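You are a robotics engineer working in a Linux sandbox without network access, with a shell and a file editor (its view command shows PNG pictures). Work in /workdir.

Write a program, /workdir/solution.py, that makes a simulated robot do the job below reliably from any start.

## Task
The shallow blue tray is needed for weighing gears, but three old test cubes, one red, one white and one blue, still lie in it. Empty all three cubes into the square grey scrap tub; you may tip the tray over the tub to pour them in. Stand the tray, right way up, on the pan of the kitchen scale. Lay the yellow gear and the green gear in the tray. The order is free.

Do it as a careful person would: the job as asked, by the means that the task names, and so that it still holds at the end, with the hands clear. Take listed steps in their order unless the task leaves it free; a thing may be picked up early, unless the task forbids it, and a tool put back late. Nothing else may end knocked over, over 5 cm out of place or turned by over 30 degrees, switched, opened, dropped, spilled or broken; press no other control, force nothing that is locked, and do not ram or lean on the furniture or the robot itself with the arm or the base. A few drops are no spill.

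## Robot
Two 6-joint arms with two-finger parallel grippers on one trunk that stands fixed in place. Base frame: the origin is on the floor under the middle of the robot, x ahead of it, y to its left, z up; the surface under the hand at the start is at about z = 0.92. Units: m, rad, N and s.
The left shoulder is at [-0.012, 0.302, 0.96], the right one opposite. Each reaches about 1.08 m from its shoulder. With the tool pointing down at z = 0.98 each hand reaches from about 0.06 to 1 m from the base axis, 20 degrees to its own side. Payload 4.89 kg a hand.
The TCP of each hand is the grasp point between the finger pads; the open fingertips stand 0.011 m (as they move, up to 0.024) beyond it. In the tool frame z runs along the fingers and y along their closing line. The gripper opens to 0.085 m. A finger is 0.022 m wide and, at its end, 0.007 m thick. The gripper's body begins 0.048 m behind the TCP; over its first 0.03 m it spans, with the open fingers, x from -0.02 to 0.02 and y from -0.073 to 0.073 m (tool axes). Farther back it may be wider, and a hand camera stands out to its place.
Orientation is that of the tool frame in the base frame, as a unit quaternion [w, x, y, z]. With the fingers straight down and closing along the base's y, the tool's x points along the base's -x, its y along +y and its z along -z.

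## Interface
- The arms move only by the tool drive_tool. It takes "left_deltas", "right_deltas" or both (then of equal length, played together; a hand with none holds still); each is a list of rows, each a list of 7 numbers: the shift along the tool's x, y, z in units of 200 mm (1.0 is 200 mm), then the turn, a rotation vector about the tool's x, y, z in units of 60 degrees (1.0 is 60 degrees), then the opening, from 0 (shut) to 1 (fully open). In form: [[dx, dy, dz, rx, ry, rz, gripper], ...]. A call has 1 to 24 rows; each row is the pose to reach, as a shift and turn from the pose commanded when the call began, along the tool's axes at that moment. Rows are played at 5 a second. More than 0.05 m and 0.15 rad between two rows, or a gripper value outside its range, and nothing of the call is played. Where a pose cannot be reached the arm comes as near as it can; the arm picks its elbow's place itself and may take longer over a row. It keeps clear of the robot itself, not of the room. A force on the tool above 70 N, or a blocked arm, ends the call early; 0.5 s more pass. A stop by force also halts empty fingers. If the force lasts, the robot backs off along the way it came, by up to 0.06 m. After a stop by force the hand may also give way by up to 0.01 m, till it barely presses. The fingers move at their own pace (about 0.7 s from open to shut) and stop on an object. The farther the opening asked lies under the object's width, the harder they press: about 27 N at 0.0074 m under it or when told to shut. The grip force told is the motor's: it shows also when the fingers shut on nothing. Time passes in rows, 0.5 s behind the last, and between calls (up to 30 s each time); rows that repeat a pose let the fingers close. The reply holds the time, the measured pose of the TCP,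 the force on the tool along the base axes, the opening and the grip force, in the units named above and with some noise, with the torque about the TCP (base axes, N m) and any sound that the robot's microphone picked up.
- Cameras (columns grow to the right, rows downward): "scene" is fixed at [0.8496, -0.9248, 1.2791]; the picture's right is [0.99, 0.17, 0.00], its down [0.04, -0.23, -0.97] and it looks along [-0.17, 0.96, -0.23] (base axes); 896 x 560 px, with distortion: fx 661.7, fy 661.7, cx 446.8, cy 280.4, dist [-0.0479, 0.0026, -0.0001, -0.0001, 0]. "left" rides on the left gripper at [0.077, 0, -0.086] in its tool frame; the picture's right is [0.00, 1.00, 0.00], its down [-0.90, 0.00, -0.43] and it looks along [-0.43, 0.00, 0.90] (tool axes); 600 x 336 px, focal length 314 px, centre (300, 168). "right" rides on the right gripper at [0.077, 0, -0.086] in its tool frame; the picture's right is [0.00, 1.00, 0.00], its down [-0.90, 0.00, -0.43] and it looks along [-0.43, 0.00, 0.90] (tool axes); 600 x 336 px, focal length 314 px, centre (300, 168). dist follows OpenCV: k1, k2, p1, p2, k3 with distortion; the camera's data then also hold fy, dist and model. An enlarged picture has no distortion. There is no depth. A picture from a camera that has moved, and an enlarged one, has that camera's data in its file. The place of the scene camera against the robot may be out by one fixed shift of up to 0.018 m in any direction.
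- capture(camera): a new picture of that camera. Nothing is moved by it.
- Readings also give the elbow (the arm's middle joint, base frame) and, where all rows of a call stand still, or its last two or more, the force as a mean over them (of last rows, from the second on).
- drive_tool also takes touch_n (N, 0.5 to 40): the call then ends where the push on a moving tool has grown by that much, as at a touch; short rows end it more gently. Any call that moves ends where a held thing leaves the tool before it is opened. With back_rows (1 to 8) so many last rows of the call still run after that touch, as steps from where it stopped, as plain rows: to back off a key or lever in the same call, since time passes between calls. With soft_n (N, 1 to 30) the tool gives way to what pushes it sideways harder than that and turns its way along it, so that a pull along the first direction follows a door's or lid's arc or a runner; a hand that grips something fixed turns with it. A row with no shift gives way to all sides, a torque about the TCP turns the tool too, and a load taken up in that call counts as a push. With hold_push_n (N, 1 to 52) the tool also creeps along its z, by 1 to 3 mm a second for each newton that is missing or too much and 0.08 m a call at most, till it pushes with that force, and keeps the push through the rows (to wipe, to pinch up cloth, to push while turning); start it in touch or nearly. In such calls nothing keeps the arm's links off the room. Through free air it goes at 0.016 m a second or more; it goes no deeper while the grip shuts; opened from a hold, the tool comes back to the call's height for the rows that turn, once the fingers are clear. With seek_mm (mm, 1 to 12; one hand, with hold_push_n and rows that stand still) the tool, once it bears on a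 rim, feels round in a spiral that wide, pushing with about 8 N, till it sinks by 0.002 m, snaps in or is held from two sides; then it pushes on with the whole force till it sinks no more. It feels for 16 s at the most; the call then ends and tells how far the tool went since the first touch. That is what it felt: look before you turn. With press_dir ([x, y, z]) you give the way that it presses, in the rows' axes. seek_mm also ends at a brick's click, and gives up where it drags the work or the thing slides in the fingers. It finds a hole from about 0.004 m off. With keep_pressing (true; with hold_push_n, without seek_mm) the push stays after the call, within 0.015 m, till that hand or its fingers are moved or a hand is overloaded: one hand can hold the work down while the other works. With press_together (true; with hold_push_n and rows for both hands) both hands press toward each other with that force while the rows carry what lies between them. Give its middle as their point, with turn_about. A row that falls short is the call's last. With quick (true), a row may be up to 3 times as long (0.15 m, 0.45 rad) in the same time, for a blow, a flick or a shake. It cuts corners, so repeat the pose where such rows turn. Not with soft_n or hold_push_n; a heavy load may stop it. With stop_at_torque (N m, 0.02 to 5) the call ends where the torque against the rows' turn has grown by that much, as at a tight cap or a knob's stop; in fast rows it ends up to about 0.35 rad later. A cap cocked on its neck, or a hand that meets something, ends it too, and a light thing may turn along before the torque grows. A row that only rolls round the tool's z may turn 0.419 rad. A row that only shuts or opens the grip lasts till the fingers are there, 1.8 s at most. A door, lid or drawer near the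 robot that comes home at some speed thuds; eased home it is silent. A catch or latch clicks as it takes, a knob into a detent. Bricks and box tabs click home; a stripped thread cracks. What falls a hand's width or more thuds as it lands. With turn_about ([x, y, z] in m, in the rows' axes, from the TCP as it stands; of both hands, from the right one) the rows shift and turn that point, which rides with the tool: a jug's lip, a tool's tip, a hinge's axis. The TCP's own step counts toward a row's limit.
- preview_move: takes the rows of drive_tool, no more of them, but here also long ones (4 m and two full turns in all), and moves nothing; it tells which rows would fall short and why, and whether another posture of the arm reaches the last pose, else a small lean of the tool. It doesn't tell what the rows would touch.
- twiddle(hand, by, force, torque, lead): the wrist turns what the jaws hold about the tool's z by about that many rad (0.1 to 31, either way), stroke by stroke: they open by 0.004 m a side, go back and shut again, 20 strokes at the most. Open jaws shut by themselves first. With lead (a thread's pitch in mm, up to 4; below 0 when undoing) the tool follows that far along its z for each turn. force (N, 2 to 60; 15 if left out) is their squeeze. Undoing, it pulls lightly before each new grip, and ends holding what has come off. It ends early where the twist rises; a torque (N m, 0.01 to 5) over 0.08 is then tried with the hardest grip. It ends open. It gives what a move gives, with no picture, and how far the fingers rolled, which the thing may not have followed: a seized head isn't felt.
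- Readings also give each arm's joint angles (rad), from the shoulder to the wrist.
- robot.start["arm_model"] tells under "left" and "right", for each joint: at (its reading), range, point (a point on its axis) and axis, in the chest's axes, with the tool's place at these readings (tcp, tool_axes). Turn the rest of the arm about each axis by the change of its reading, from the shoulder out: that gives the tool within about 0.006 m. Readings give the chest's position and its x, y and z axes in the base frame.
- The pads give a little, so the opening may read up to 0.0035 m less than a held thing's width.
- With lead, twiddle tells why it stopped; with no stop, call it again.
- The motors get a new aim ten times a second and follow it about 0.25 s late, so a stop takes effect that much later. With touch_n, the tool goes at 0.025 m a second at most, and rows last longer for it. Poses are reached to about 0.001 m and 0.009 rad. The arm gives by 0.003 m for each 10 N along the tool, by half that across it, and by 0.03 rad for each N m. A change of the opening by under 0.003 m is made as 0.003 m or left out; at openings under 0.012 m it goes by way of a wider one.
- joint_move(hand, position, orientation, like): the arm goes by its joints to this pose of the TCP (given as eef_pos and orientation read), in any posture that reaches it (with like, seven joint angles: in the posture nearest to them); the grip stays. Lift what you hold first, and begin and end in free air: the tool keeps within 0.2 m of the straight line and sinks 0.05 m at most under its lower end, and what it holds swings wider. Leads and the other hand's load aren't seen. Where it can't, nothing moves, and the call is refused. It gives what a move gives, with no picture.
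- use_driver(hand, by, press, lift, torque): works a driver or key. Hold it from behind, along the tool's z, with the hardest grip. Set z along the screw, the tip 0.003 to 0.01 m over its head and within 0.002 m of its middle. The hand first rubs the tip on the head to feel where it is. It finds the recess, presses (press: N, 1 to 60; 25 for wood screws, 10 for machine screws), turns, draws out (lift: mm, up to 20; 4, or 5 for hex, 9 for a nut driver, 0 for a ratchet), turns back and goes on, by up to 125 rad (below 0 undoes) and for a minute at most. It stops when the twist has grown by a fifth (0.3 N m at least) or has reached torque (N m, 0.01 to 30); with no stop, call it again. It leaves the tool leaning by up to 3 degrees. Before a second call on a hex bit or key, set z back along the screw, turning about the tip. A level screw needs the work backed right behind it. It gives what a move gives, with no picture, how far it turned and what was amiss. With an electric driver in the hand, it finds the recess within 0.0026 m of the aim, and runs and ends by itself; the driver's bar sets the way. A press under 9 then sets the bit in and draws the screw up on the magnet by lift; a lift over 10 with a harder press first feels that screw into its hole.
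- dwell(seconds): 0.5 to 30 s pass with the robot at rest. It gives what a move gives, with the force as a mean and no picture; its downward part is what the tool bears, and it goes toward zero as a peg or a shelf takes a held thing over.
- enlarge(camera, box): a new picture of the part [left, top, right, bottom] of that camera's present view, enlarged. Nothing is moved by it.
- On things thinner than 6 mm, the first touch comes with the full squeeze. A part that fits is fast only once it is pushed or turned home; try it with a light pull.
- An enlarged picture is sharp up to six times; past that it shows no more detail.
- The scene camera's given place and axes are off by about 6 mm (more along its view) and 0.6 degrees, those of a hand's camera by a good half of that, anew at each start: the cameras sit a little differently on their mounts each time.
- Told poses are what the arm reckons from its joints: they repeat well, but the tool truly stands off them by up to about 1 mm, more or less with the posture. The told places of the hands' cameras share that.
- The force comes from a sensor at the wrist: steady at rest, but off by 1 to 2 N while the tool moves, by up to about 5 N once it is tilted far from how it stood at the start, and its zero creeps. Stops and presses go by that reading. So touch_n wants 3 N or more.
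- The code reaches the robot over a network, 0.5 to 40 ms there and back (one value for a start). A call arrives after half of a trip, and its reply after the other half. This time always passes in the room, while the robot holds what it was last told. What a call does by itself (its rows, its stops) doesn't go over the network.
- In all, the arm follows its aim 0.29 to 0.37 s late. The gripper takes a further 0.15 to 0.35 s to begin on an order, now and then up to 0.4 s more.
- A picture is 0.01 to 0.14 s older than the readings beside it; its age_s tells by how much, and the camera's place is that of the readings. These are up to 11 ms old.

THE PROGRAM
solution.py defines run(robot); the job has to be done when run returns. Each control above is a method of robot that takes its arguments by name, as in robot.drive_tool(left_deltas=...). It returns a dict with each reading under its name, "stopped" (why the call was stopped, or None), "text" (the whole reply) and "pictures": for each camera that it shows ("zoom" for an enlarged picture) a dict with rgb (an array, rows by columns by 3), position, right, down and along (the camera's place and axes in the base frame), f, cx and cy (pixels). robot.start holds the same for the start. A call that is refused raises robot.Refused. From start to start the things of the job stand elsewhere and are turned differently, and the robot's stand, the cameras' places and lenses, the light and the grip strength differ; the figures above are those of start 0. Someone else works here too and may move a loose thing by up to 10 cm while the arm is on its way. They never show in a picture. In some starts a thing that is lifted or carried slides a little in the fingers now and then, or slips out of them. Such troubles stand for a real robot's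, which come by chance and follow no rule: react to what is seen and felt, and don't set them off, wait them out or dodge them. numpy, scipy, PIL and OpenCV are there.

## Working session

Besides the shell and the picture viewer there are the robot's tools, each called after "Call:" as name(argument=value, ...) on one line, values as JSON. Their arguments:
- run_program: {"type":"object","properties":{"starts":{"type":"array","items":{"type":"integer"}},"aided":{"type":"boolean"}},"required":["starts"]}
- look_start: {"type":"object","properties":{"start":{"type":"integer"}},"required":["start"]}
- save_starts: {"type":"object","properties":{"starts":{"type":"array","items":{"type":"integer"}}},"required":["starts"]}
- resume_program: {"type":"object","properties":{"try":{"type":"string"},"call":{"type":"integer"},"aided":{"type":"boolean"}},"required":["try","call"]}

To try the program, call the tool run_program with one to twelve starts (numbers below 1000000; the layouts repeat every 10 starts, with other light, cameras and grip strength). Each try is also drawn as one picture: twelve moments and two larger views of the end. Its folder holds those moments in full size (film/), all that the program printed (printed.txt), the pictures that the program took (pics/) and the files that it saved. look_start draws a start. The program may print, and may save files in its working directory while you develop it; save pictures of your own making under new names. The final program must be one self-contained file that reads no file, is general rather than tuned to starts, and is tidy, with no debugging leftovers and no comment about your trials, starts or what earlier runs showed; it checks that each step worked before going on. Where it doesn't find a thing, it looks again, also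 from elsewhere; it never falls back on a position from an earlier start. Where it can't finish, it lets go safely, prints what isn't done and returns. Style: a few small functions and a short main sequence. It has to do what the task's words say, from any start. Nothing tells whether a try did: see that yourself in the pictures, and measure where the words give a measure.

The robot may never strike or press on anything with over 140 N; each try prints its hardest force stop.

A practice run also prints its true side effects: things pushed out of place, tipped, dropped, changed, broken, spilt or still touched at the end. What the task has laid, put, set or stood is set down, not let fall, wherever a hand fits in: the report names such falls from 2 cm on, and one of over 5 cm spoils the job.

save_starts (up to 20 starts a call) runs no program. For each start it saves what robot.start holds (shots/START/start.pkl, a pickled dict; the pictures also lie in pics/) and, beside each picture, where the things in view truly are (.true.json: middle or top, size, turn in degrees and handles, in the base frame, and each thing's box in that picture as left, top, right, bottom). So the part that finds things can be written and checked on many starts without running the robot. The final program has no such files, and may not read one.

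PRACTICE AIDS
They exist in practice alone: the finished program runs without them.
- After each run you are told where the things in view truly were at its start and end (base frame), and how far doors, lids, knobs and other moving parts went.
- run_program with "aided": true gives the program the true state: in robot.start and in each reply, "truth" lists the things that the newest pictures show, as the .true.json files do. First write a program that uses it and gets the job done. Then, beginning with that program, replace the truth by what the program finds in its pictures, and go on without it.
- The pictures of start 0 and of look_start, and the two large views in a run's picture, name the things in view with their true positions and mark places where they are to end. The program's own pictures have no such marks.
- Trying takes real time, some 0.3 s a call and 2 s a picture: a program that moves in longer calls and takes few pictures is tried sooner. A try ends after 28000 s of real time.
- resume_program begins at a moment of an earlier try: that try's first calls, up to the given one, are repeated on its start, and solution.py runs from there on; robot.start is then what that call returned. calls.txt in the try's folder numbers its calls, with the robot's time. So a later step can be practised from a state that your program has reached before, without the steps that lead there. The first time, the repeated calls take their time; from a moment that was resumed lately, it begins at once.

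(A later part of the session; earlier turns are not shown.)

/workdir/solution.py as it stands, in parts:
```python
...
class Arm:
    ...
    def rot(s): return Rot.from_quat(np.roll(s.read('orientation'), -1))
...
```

```bash
cd /workdir
ls runs/003_start0; python3 -c "
import pickle,cv2,numpy as np
ims=[v['pic']['rgb'] for s in (2,6) for v in pickle.load(open(f'runs/003_start{s}/views.pkl','rb'))]
cv2.imwrite('v/h.png',np.vstack([np.hstack(ims[i:i+3]) for i in range(0,12,3)])[:,:,::-1])"
```

```text
calls.txt
film
film.png
pics
printed.txt
solution.py
views.pkl
```

View /workdir/v/h.png

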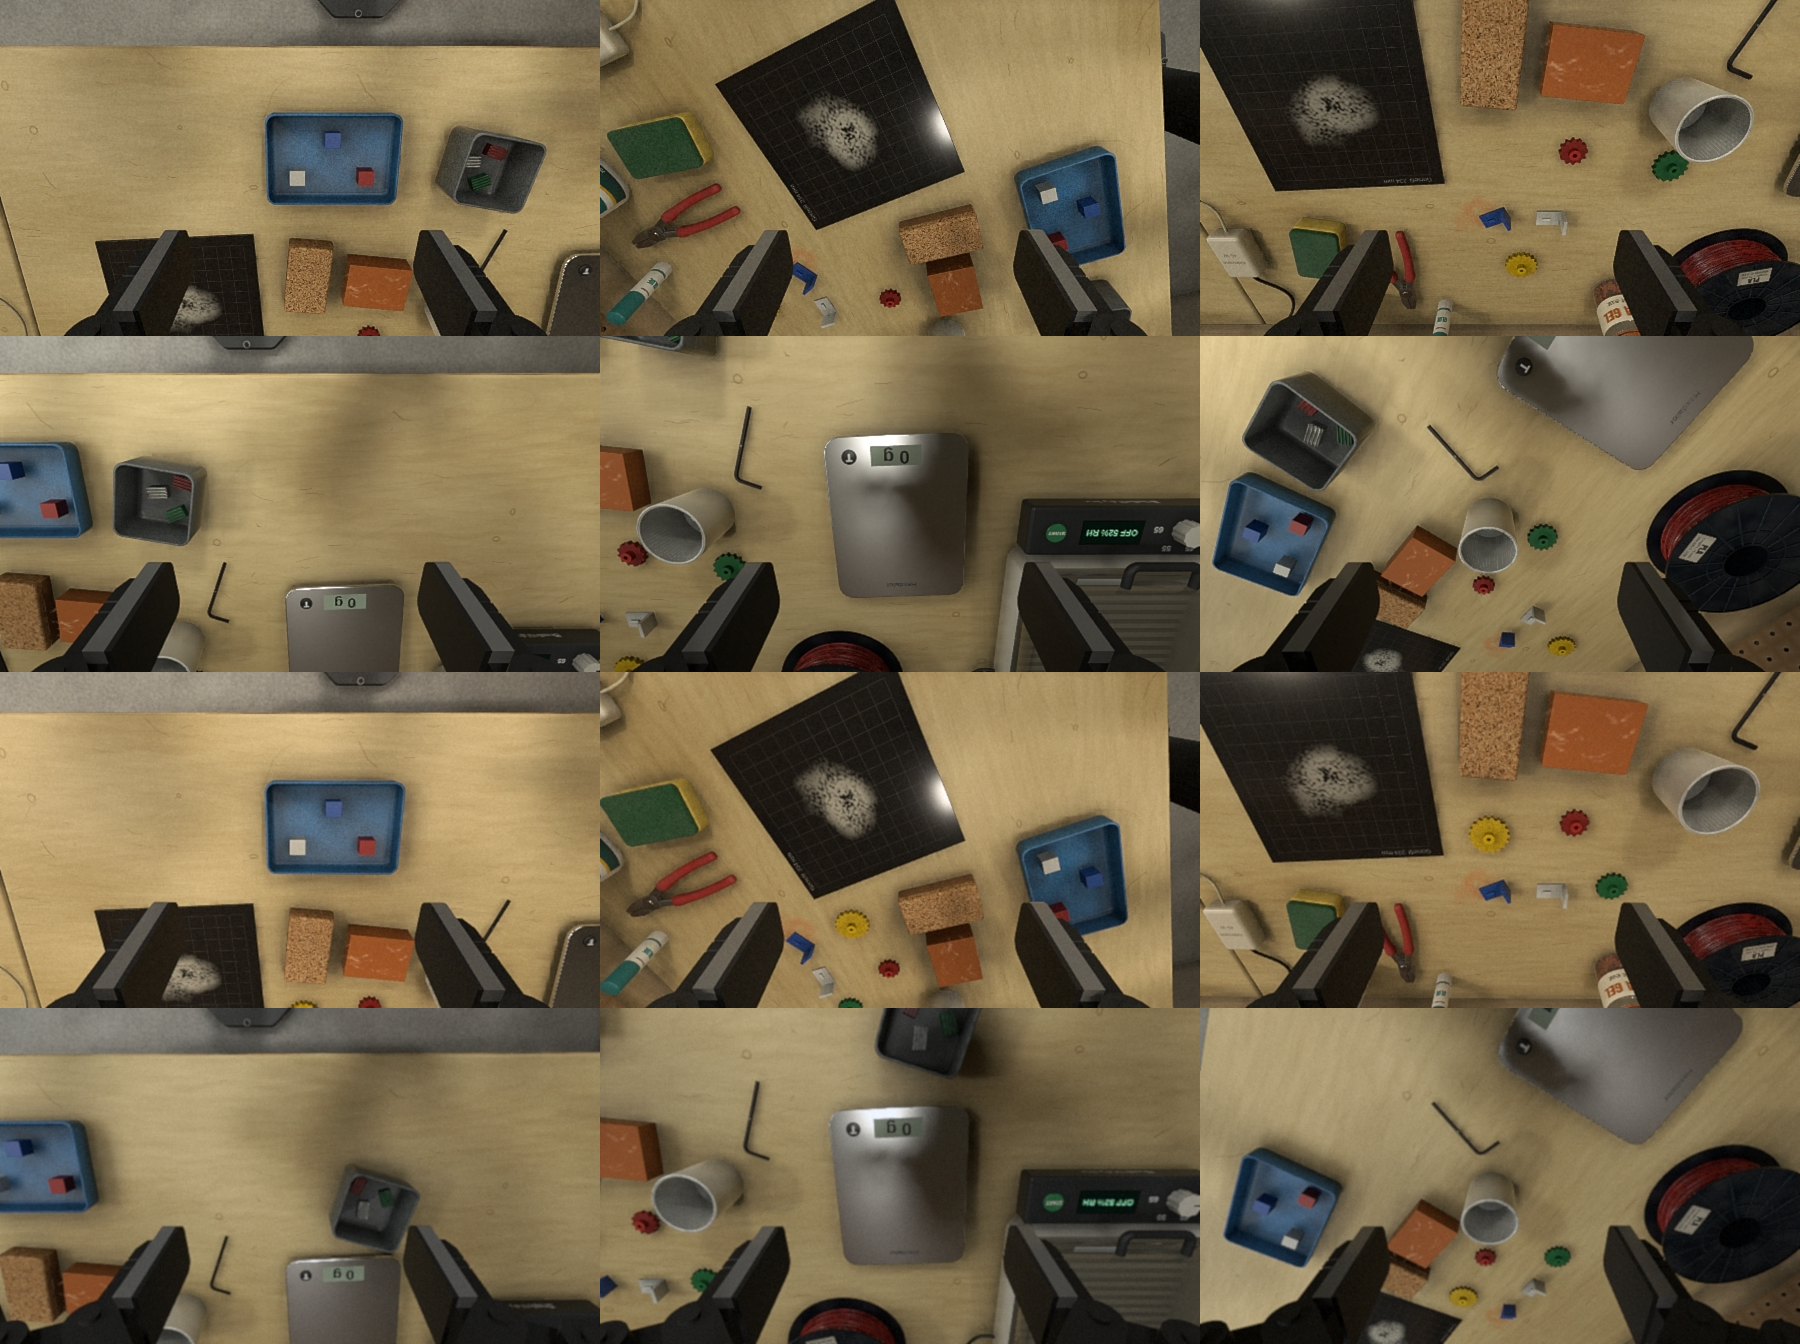

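```bash
cd /workdir; cat > col.py <<'E'
import pickle,cv2,numpy as np,glob,collections
def tint(rgb):
    im=cv2.GaussianBlur(rgb.astype(np.float32),(0,0),0.8)+4
    l=np.log(im); a=l[...,0]-l[...,1]; b=l[...,2]-l[...,1]; v=l[...,1]
    w=(a>-0.02)&(a<0.32)&(b<-0.18)&(b>-0.75)&(im[...,1]>70)
    m=[np.median(c[w]) for c in (a,b,v)]
    return np.dstack([a-m[0],b-m[1],v-m[2]]),m
def proj(p,P):
    d=np.asarray(P)-p['position']; z=d@p['along']
    return np.stack([p['cx']+p['f']*(d@p['right'])/z,p['cy']+p['f']*(d@p['down'])/z],-1)
if __name__=='__main__':
    S=collections.defaultdict(list)
    for f in sorted(glob.glob('runs/003_*/views.pkl')):
        for v in pickle.load(open(f,'rb')):
            p=v['pic']; t,m=tint(p['rgb']); S['wood'].append(m)
            th=v['truth']['things'] if isinstance(v['truth'],dict) else v['truth']
            tray=[x for x in th if x['name']=='parts tray' and 'centre' in x]
            for x in th:
                n=x['name']; c=np.array(x.get('centre',x.get('top')),float)
                if 'size' not in x: continue
                offs=[(0,0)]
                if 'centre' in x: c[2]=x['foot_top_z'][1]
                if n=='test cube':
                    if not tray: continue
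                    n+=str(round((c[1]-tray[0]['centre'][1])/.045))
                if n=='gear': n+=str(x['size'][0]); c[2]=.927; offs=[(.012,0),(-.012,0),(0,.012)]
                if n=='parts tray': offs=[(0.03,0),(-.03,.05),(-.03,-.05)] if 'top' in x else [(0.057,0),(-.057,0),(0,.082),(0,-.082)]; n+=str('top' in x)
                if n=='kitchen scale pan': offs=[(.05,.05),(-.05,.05),(0,0),(.05,-.05),(-.05,-.05)]
                if n=='scrap tub':
                    y=np.radians(x['yaw']); offs=[(.04*np.cos(y+k*np.pi/2),.04*np.sin(y+k*np.pi/2)) for k in range(4)]; c[2]=.96
                if n=='kitchen scale': n='lcd'; offs=[(-.085,-.022),(-.085,.022)]
                for o in offs:
                    u,w=proj(p,c+[*o,0]).round().astype(int)
                    if 0<=u<600 and 0<=w<336 and (w<215 or 200<u<400): S[n].append(t[w,u])
    for n,a in S.items():
        a=np.array(a); q=np.percentile(a,[3,20,50,80,97],axis=0).T.round(2)
        print(f'{n:20s}',len(a),'a',q[0],'b',q[1],'v',q[2])
    ims=[]
    for s,i in ((2,0),(2,2),(2,4),(6,3),(6,5),(1,0)):
        rgb=pickle.load(open(f'runs/003_start{s}/views.pkl','rb'))[i]['pic']['rgb']; t,_=tint(rgb)
        ims.append(cv2.applyColorMap(np.clip(128+t[...,1]*250,0,255).astype(np.uint8),cv2.COLORMAP_JET))
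    cv2.imwrite('v/h.png',np.vstack([np.hstack(ims[i:i+3]) for i in range(0,6,3)]))
E
python3 col.py
```

```text
wood                 72 a [0.11 0.13 0.14 0.17 0.19] b [-0.41 -0.39 -0.37 -0.34 -0.31] v [4.75 4.85 4.91 5.   5.15]
test cube1           36 a [0.39 0.46 0.56 0.68 0.77] b [0.24 0.25 0.27 0.29 0.31] v [-1.12 -0.91 -0.69 -0.51 -0.43]
scrap tub            95 a [-0.17 -0.15 -0.13 -0.1  -0.02] b [0.07 0.22 0.29 0.31 0.32] v [-2.05 -1.35 -1.01 -0.64 -0.36]
test cube0           40 a [-0.55 -0.5  -0.35 -0.31 -0.27] b [0.67 0.69 0.75 0.82 0.9 ] v [-0.8  -0.6  -0.5  -0.29 -0.2 ]
test cube-1          25 a [-0.14 -0.11 -0.11 -0.1  -0.1 ] b [0.24 0.26 0.28 0.29 0.33] v [-0.02  0.11  0.15  0.22  0.29]
parts trayFalse      119 a [-0.82 -0.59 -0.45 -0.27 -0.02] b [0.09 0.42 0.55 0.63 0.69] v [-1.17 -0.85 -0.52 -0.3  -0.02]
parts trayTrue       108 a [-0.62 -0.55 -0.4  -0.35 -0.33] b [0.5  0.52 0.54 0.61 0.64] v [-0.67 -0.55 -0.4  -0.25 -0.14]
support scrap        63 a [-0.67 -0.32 -0.12  0.37  0.66] b [-0.11  0.12  0.26  0.29  0.3 ] v [-2.   -1.2  -0.89 -0.46 -0.14]
sanding block        30 a [0.14 0.14 0.16 0.18 0.2 ] b [-0.15 -0.13 -0.1  -0.07 -0.05] v [-0.46 -0.39 -0.3  -0.23 -0.18]
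printed block        35 a [0.4  0.41 0.43 0.45 0.46] b [-0.38 -0.34 -0.31 -0.25 -0.21] v [-0.71 -0.63 -0.57 -0.44 -0.37]
gear0.052            90 a [0.06 0.07 0.08 0.1  0.11] b [-1.52 -1.37 -1.23 -1.05 -0.78] v [-0.37 -0.22 -0.12 -0.06  0.03]
spare build plate    22 a [-0.11 -0.08 -0.07 -0.05 -0.04] b [0.17 0.19 0.22 0.24 0.29] v [-1.2  -0.99 -0.67 -0.37  0.07]
gear0.036            54 a [0.06 0.46 0.86 0.95 1.05] b [-0.04  0.05  0.17  0.22  0.27] v [-1.65 -1.32 -1.21 -0.79 -0.13]
kitchen scale pan    149 a [-0.11 -0.08 -0.05 -0.02  0.02] b [0.07 0.2  0.25 0.28 0.31] v [-1.04 -0.69 -0.37 -0.14  0.34]
gear0.044            76 a [-1.03 -0.95 -0.88 -0.8  -0.18] b [-0.31 -0.25 -0.21 -0.19 -0.14] v [-0.85 -0.68 -0.56 -0.5  -0.31]
desiccant cup        30 a [-0.13 -0.12 -0.12 -0.11 -0.1 ] b [0.23 0.24 0.26 0.27 0.28] v [-0.71 -0.61 -0.55 -0.45 -0.32]
printed bracket      26 a [-0.06 -0.01  0.    0.01  0.02] b [-0.03 -0.02 -0.    0.06  0.29] v [-0.3  -0.08 -0.04  0.02  0.04]
hex key              36 a [-0.02 -0.01 -0.    0.    0.01] b [-0.02 -0.02  0.    0.01  0.03] v [-0.02  0.02  0.09  0.18  0.21]
lcd                  51 a [-0.21 -0.2  -0.19 -0.17 -0.15] b [0.16 0.2  0.21 0.23 0.27] v [-0.45 -0.27 -0.09  0.05  0.28]
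laptop charger       1 a [-0.08 -0.08 -0.08 -0.08 -0.08] b [0.21 0.21 0.21 0.21 0.21] v [0.23 0.23 0.23 0.23 0.23]
pliers               4 a [0.03 0.05 0.11 0.37 0.64] b [-0.04 -0.03 -0.02  0.05  0.11] v [-1.12 -0.97 -0.82 -0.75 -0.7 ]
filament spool       2 a [-0.17 -0.17 -0.16 -0.15 -0.15] b [0.35 0.36 0.39 0.41 0.42] v [-2.56 -2.55 -2.54 -2.53 -2.52]
```

View /workdir/v/h.png

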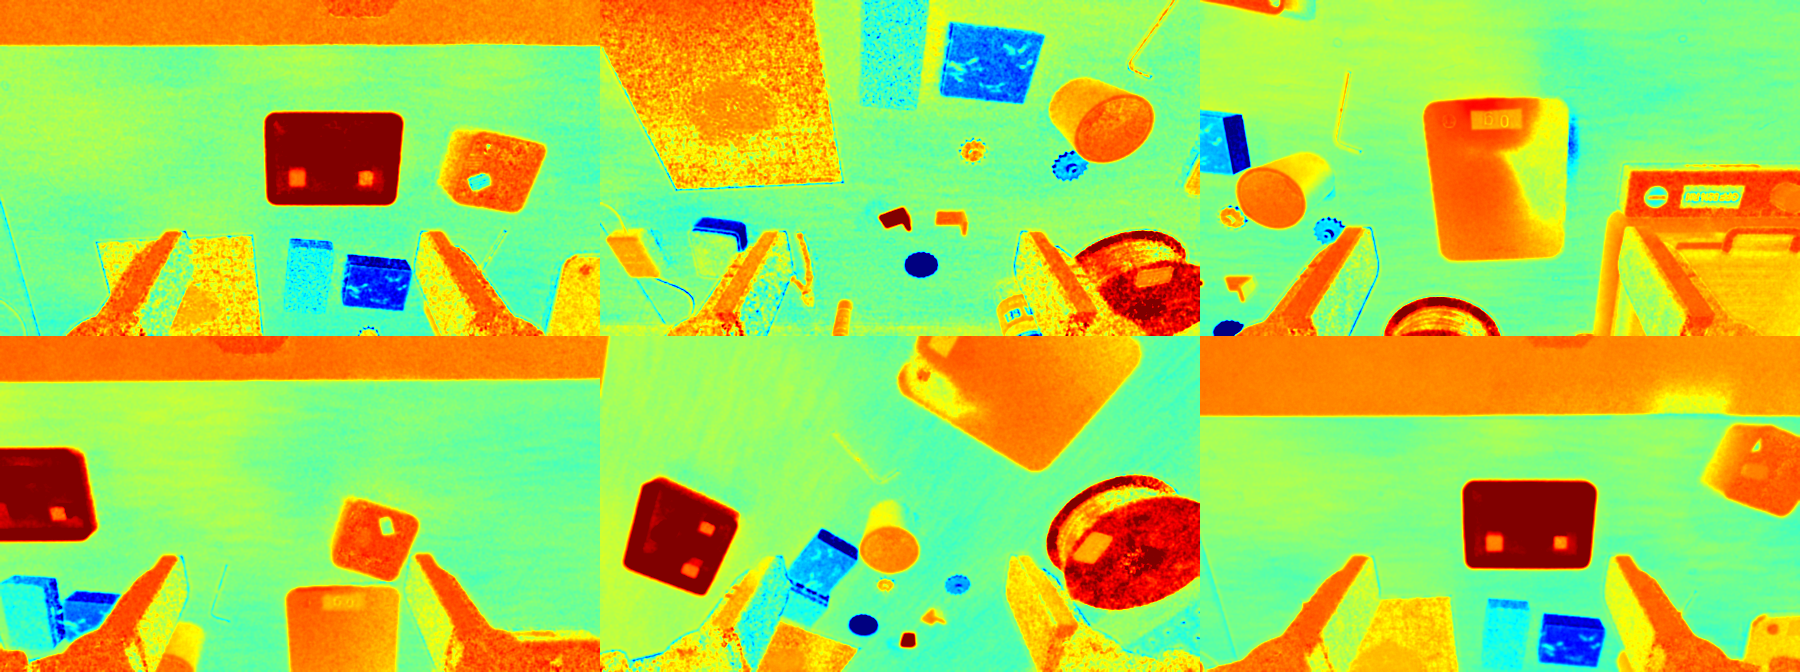

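```bash
cd /workdir; cat > vis.py <<'E'
import cv2, numpy as np
from dataclasses import dataclass
from scipy.spatial.transform import Rotation
TABLE=0.92
COLOURS = {  # hue (degrees), chroma, lightness
    "wood": ((-100, -57), (0.17, 0.55), (-1.3, 9)),
    "yellow": ((-100, -70), (0.75, 9), (-9, 9)),
    "green": ((-175, -125), (0.45, 9), (-9, 9)),
    "red": ((-25, 20), (0.35, 9), (-9, 9)),
    "blue": ((90, 128), (0.3, 9), (-9, 9)),
    "azure": ((100, 180), (0.17, 9), (-9, 9)),
    "grey": ((-180, 180), (0, 0.18), (-9, 9)),
    "white": ((-180, 180), (0, 0.15), (-0.35, 9)),
}
@dataclass
class Thing:
    name: str
    colour: str
    size: tuple
    corner: float
    period: float
    foot: float = TABLE
THINGS=[Thing('tray','azure',(.17,.12,.03),.012,np.pi),Thing('tub','grey',(.09,.09,.06),.012,np.pi/2),Thing('scale','grey',(.22,.17,.018),.02,np.pi),
 Thing('yellow','yellow',(.05,.05,.008),.025,0),Thing('green','green',(.042,.042,.008),.021,0)]+[Thing(c,c,(.02,.02,.02),0,np.pi/2,.923) for c in('red','white','blue')]
def tip_length(gap):
    return np.sqrt(0.0572**2-(gap/2-0.005)**2)-0.0322
def outline_distance(thing,x,y,yaw):
    c,s=np.cos(yaw),np.sin(yaw)
    u=np.abs(c*x+s*y)-thing.size[0]/2+thing.corner; v=np.abs(c*y-s*x)-thing.size[1]/2+thing.corner
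    return np.hypot(np.maximum(u,0),np.maximum(v,0))+np.minimum(np.maximum(u,v),0)-thing.corner
class View:
    def __init__(self,pic,tcp,rot,gap):
        self.eye=np.array(pic['position'])
        self.matrix=np.array([[pic['f'],0,pic['cx']],[0,pic['f'],pic['cy']],[0,0,1]])@np.array([pic['right'],pic['down'],pic['along']])
        log=np.log(cv2.GaussianBlur(pic['rgb'].astype(np.float32),(0,0),0.8)+4)
        red,light,blue=log[...,0]-log[...,1],log[...,1],log[...,2]-log[...,1]
        wood=(red>0)&(red<0.3)&(blue<-0.2)&(blue>-0.7)&(light>4.2)
        red=red-np.median(red[wood])+0.12; blue=blue-np.median(blue[wood])-0.28
        self.tones=np.dstack([np.degrees(np.arctan2(blue,red)),np.hypot(red,blue),light-np.median(light[wood])])
        self.clear=np.ones(light.shape,np.float32)
        for side in(-1,1):
            for part in (((0.004,-.004,.011),(-0.036,-.004,.018)),((-0.030,-.006,.022),(-0.07,-.02,.05))):
                pts=[(x,side*(gap/2+y),tip_length(gap)+z) for z,*ys in part for y in ys for x in(-.016,.018)]
                cv2.fillConvexPoly(self.clear,cv2.convexHull(self.project(tcp+np.array(pts)@rot.T).astype(np.int32)),0)
    def project(self,points):
        p=(points-self.eye)@self.matrix.T
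        return p[...,:2]/p[...,2:]
    def mask(self,colour):
        low,high=np.array(COLOURS[colour],float).T
        return np.where(((self.tones>=low)&(self.tones<=high)).all(-1),self.clear,-self.clear)
    def plan(self,mask,origin,z,step,shape):
        h=self.matrix@np.c_[[0,step,0],[step,0,0],np.r_[origin,z]-self.eye]
        return cv2.warpPerspective(mask,h,shape[::-1],flags=cv2.INTER_LINEAR|cv2.WARP_INVERSE_MAP)
def match(view,thing,centre,reach,step,yaws):
    band=min(0.012,max(0.004,thing.size[1]/5))
    k=int((np.hypot(*thing.size[:2])/2+band)/step)+1; n=int(reach/step)
    origin=np.array(centre)-(n+k)*step; mask=view.mask(thing.colour)
    top,foot=(view.plan(mask,origin,thing.foot+z,step,(2*(n+k)+1,)*2) for z in(thing.size[2],0))
    both=np.minimum(top,foot)
    x,y=np.mgrid[-k:k+1,-k:k+1]*step; best=(-9,)
    for yaw in yaws:
        d=outline_distance(thing,x,y,yaw)
        inside=(np.clip(.5-d/step,0,1)*(d>-2.5*band if thing.size[1]<.06 else d>-band)).astype(np.float32); ring=(np.clip(.5+d/step,0,1)*(d<band)).astype(np.float32)
        score=(cv2.matchTemplate(top,inside/inside.sum(),cv2.TM_CCORR)-cv2.matchTemplate(both,ring/ring.sum(),cv2.TM_CCORR))/2
        i=np.unravel_index(score.argmax(),score.shape)
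        best=max(best,(score[i],*(origin+(np.array(i)+k)*step),yaw))
    return np.array(best)
def detect(view,thing,centre=(0.72,0),reach=0.5):
    yaws=np.arange(0,thing.period or .1,np.radians(7.5))
    _,x,y,yaw=match(view,thing,centre,reach,0.002 if thing.size[1]<.06 else .004,yaws)
    return match(view,thing,(x,y),0.006,0.0007,yaw+np.radians(np.arange(-6,7) if thing.period else [0]))
E
cat > tv.py <<'E'
from vis import *
import pickle,glob,time,json
def truth(s):
    th=json.load(open(f'shots/{s}/pics/000_scene.true.json'))['things']; o={}
    tray=[x for x in th if x['name']=='parts tray' and 'centre' in x][0]; o['tray']=[*tray['centre'][:2],tray['yaw']]
    for x in th:
        n=x['name']
        if n=='test cube': o[{1:'red',0:'blue',-1:'white'}[round((x['centre'][1]-tray['centre'][1])/.045)]]=[*x['centre'][:2],x['yaw']]
        if n=='gear' and x['size'][0]>.04: o['yellow' if x['size'][0]>.05 else 'green']=[*x['centre'][:2],0]
        if n=='scrap tub': o['tub']=[*x['centre'][:2],x['yaw']]
        if n=='kitchen scale pan': o['scale']=[x['top'][0]-.018,x['top'][1]-.0005,2]
    return o
if __name__=='__main__':
  t0=time.time()
  for s in (0,1,2,3,4,5,6,7,8,9,11,16):
    vs=pickle.load(open(f'runs/003_start{s}/views.pkl','rb')); T=truth(s)
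    V=[View(v['pic'],v['pose'][:3],v['rot'],v['gap']) for v in vs]
    line=f'{s:2d} '
    for th in THINGS:
        R=np.array([detect(v,th) for v in V]); err=R[:,1:3]-T[th.name][:2]; good=np.hypot(*err.T)<.015
        i=R[:,0].argmax(); dy=(np.degrees(R[i,3])-T[th.name][2]+45)%90-45 if th.period else 0
        line+=f'|{th.name[:3]} v{i} {R[i,0]:.2f} ({err[i,0]*1e3:.0f},{err[i,1]*1e3:.0f},{dy:.0f}) f{R[~good,0].max(initial=0):.2f}'.replace('0.','.')
    print(line)
  print(time.time()-t0)
  ims=[v['pic']['rgb'][:,:,::-1].copy() for v in vs]
  for im,v in zip(ims,V):
    im[v.mask('wood')>0]//=3; im[v.clear==0,2]=160
  cv2.imwrite('v/h.png',np.vstack([np.hstack(ims[i:i+3]) for i in range(0,6,3)]))
E
python3 tv.py
```

```text
 0 |tra v0 .87 (-5,-1,0) f.24|tub v5 .92 (-6,-1,-0) f.58|sca v4 .83 (-6,-4,0) f.60|yel v2 .97 (-6,-3,0) f.32|gre v2 .87 (-13,0,0) f.54|red v3 .95 (-5,-7,2) f.91|whi v2 .99 (532,205,22) f.99|blu v5 .99 (-7,-1,-4) f.84
 1 |tra v0 .95 (-3,-5,0) f.59|tub v3 .93 (5,-5,0) f.67|sca v4 .77 (3,-2,1) f.68|yel v2 .97 (-3,-5,0) f.26|gre v1 .60 (43,-466,0) f.60|red v3 .95 (9,-7,2) f.92|whi v2 1.00 (548,201,41) f1.00|blu v5 .98 (421,-7,32) f.98
 2 |tra v0 .96 (5,1,0) f.24|tub v0 .96 (4,3,0) f.59|sca v4 .69 (-1,-4,1) f.68|yel v2 .96 (7,2,0) f.25|gre v5 .92 (-2,0,0) f.51|red v2 .99 (428,257,26) f.99|whi v5 .99 (-9,-9,2) f.93|blu v5 .94 (-12,-10,6) f.94
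 3 |tra v0 .58 (-6,-3,0) f.48|tub v3 .91 (-4,-3,-0) f.63|sca v1 .64 (-9,-639,0) f.64|yel v2 .97 (-7,-4,0) f.24|gre v2 .88 (-7,-5,0) f.24|red v5 .99 (481,-191,-6) f.99|whi v4 .97 (374,99,-2) f.97|blu v5 .89 (424,-13,20) f.89
 4 |tra v0 .91 (-1,1,0) f.24|tub v3 .90 (3,-1,0) f.63|sca v4 .67 (1,3,1) f.65|yel v1 .97 (-3,-2,0) f.24|gre v2 .91 (-6,1,0) f.58|red v2 .99 (420,245,36) f.99|whi v5 .99 (221,-120,26) f.99|blu v5 .93 (2,-1,-6) f.88
 5 |tra v0 .81 (1,-3,1) f.68|tub v3 .92 (-3,-3,-0) f.62|sca v1 .61 (-13,-634,0) f.61|yel v2 .97 (-5,-3,0) f.25|gre v2 .88 (-5,-5,0) f.59|red v2 .96 (432,223,43) f.96|whi v5 .98 (-2,5,2) f.98|blu v5 .96 (-2,3,4) f.74
 6 |tra v0 .95 (2,1,0) f.24|tub v3 .76 (-2,-9,2) f.66|sca v4 .68 (1,-2,1) f.64|yel v1 .97 (4,3,0) f.24|gre v5 .85 (-2,-1,0) f.61|red v2 .99 (428,262,26) f.99|whi v5 1.00 (220,-121,6) f1.00|blu v1 .92 (-4,7,-2) f.89
 7 |tra v0 .86 (-0,2,0) f.34|tub v3 .96 (-4,-3,0) f.63|sca v1 .64 (-18,-630,1) f.64|yel v2 .97 (-4,2,0) f.96|gre v5 .89 (-11,3,0) f.40|red v2 .97 (436,228,43) f.97|whi v5 .98 (-5,5,-2) f.98|blu v5 .96 (-6,2,2) f.77
 8 |tra v0 .94 (-1,2,0) f.38|tub v0 .92 (-2,2,-0) f.58|sca v4 .87 (-1,-1,0) f.59|yel v2 .97 (-2,1,0) f.25|gre v2 .95 (-3,1,0) f.37|red v1 .94 (-2,0,2) f.92|whi v5 .99 (-3,-0,-2) f.96|blu v5 .98 (-4,3,-10) f.84
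 9 |tra v0 .93 (-5,-1,0) f.31|tub v3 .80 (0,-2,-0) f.63|sca v1 .65 (-17,-633,1) f.65|yel v2 .97 (-5,-2,0) f.24|gre v2 .93 (-10,-1,0) f.57|red v2 .97 (431,230,43) f.97|whi v5 .98 (-4,2,2) f.96|blu v5 .94 (-4,3,-6) f.78
11 |tra v0 .95 (-8,3,0) f.62|tub v3 .94 (2,4,-0) f.71|sca v4 .71 (1,4,0) f.68|yel v2 .97 (-10,4,0) f.26|gre v1 .60 (33,-463,0) f.60|red v0 .94 (-6,3,-2) f.92|whi v5 1.00 (221,-118,15) f1.00|blu v5 .95 (420,-4,29) f.95
16 |tra v0 .91 (0,-1,0) f.24|tub v3 .71 (-8,-4,-2) f.60|sca v4 .71 (-5,4,1) f.65|yel v1 .97 (0,-3,0) f.24|gre v5 .89 (0,6,0) f.30|red v2 .98 (420,249,26) f.98|whi v5 .98 (-1,2,-4) f.96|blu v5 .95 (420,1,30) f.95
47.666463136672974
```

View /workdir/v/h.png

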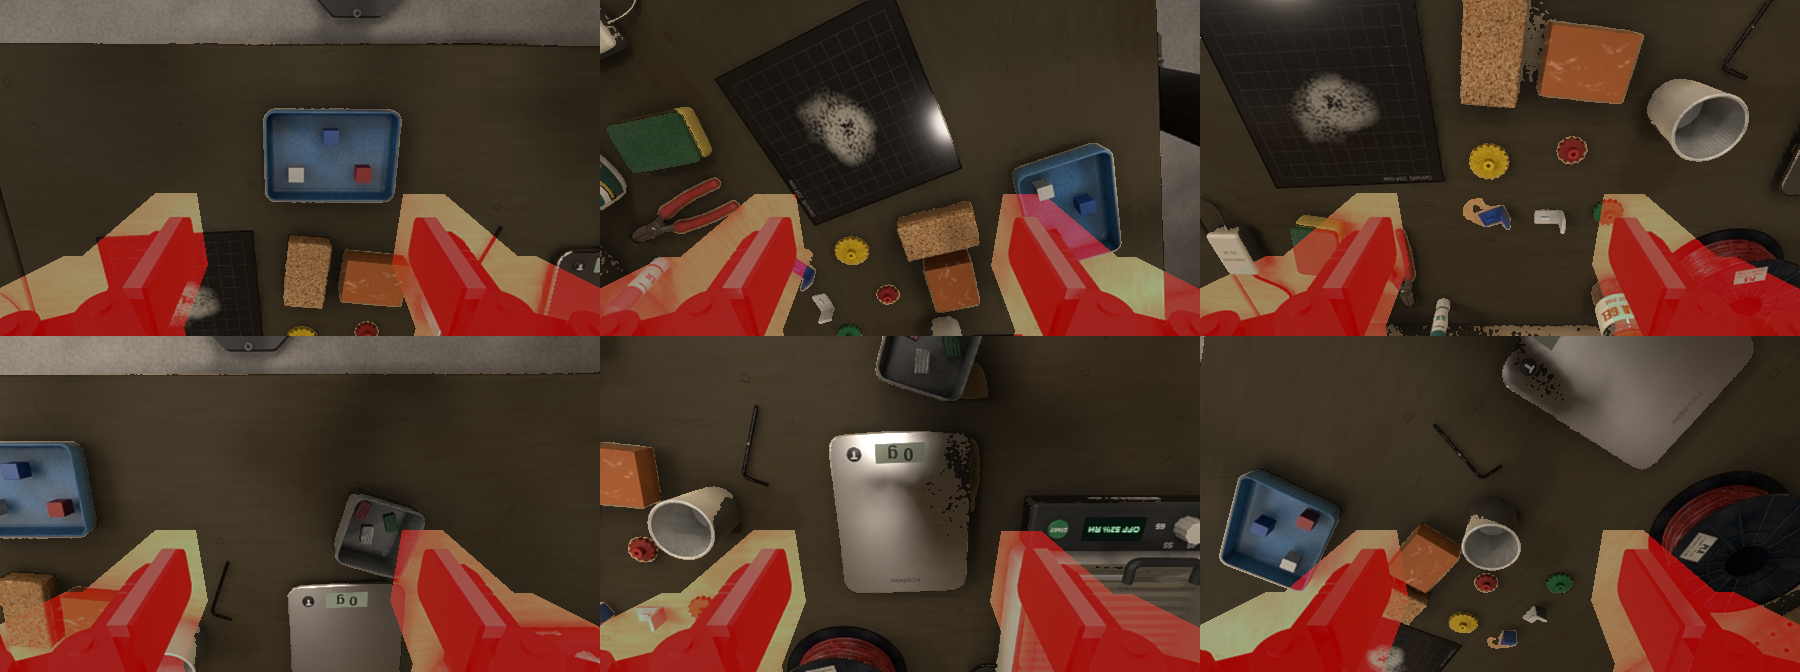

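```bash
cd /workdir; cat > sc.py <<'E'
from tv import *
H={k:[] for k in('scale','tub','wood','tray','blue','white')}
for s in (0,1,2,3,4,5,6,7,8,9,11,16):
    vs=pickle.load(open(f'runs/003_start{s}/views.pkl','rb')); T=truth(s)
    for i,v in enumerate(vs):
        V=View(v['pic'],v['pose'][:3],v['rot'],v['gap'])
        for th in THINGS:
            if th.name not in H: continue
            r=detect(V,th,T[th.name][:2],.012)
            if r[0]<.5: continue
            st=.002 if th.size[0]>.05 else .001
            x,y=np.mgrid[-80:81,-80:81]*st; d=outline_distance(th,x,y,r[3])
            for key,sel,z in ((th.name,(d<-.004)&((d>-.012)|(th.name in('scale',))),th.foot+th.size[2]),('wood',(d>.012)&(d<.025)&(th.name=='scale'),TABLE)):
                P=V.project(np.c_[x[sel]+r[1],y[sel]+r[2],np.full(sel.sum(),z)]).round().astype(int)
                P=P[(P[:,0]>=0)&(P[:,0]<600)&(P[:,1]>=0)&(P[:,1]<336)]; P=P[V.clear[P[:,1],P[:,0]]>0]
                H[key].append(V.tones[P[:,1],P[:,0]])
def hist(keys,ix,iy,rx,ry):
    im=np.zeros((400,440,3),np.float32)
    for c,k in enumerate(keys):
        a=np.vstack(H[k]); h,_,_=np.histogram2d(a[:,iy],a[:,ix],(100,110),(ry,rx)); h=np.log1p(h/len(a)*3e4)
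        im[...,c]=cv2.resize(h/h.max(),(440,400),interpolation=cv2.INTER_NEAREST)*255
    im=im.astype(np.uint8)
    for t in np.linspace(*rx,6)[:-1]: x=int((t-rx[0])/(rx[1]-rx[0])*440); cv2.line(im,(x,0),(x,400),(70,70,70)); cv2.putText(im,f'{t:.2g}' if abs(t)<9 else f'{t:.0f}',(x,395),0,.4,(255,255,255))
    for t in np.linspace(*ry,6)[:-1]: y=int((t-ry[0])/(ry[1]-ry[0])*400); cv2.line(im,(0,y),(440,y),(70,70,70)); cv2.putText(im,f'{t:.2g}',(0,y+12),0,.4,(255,255,255))
    return im
cv2.imwrite('v/h.png',np.hstack([hist(('tub','wood','scale'),1,2,(0,.5),(-2,.5)),hist(('tub','wood','scale'),0,1,(-150,100),(0,.5)),hist(('blue','tray','white'),0,1,(80,180),(0,1))]))
E
python3 sc.py
```

```text
(no output)
```

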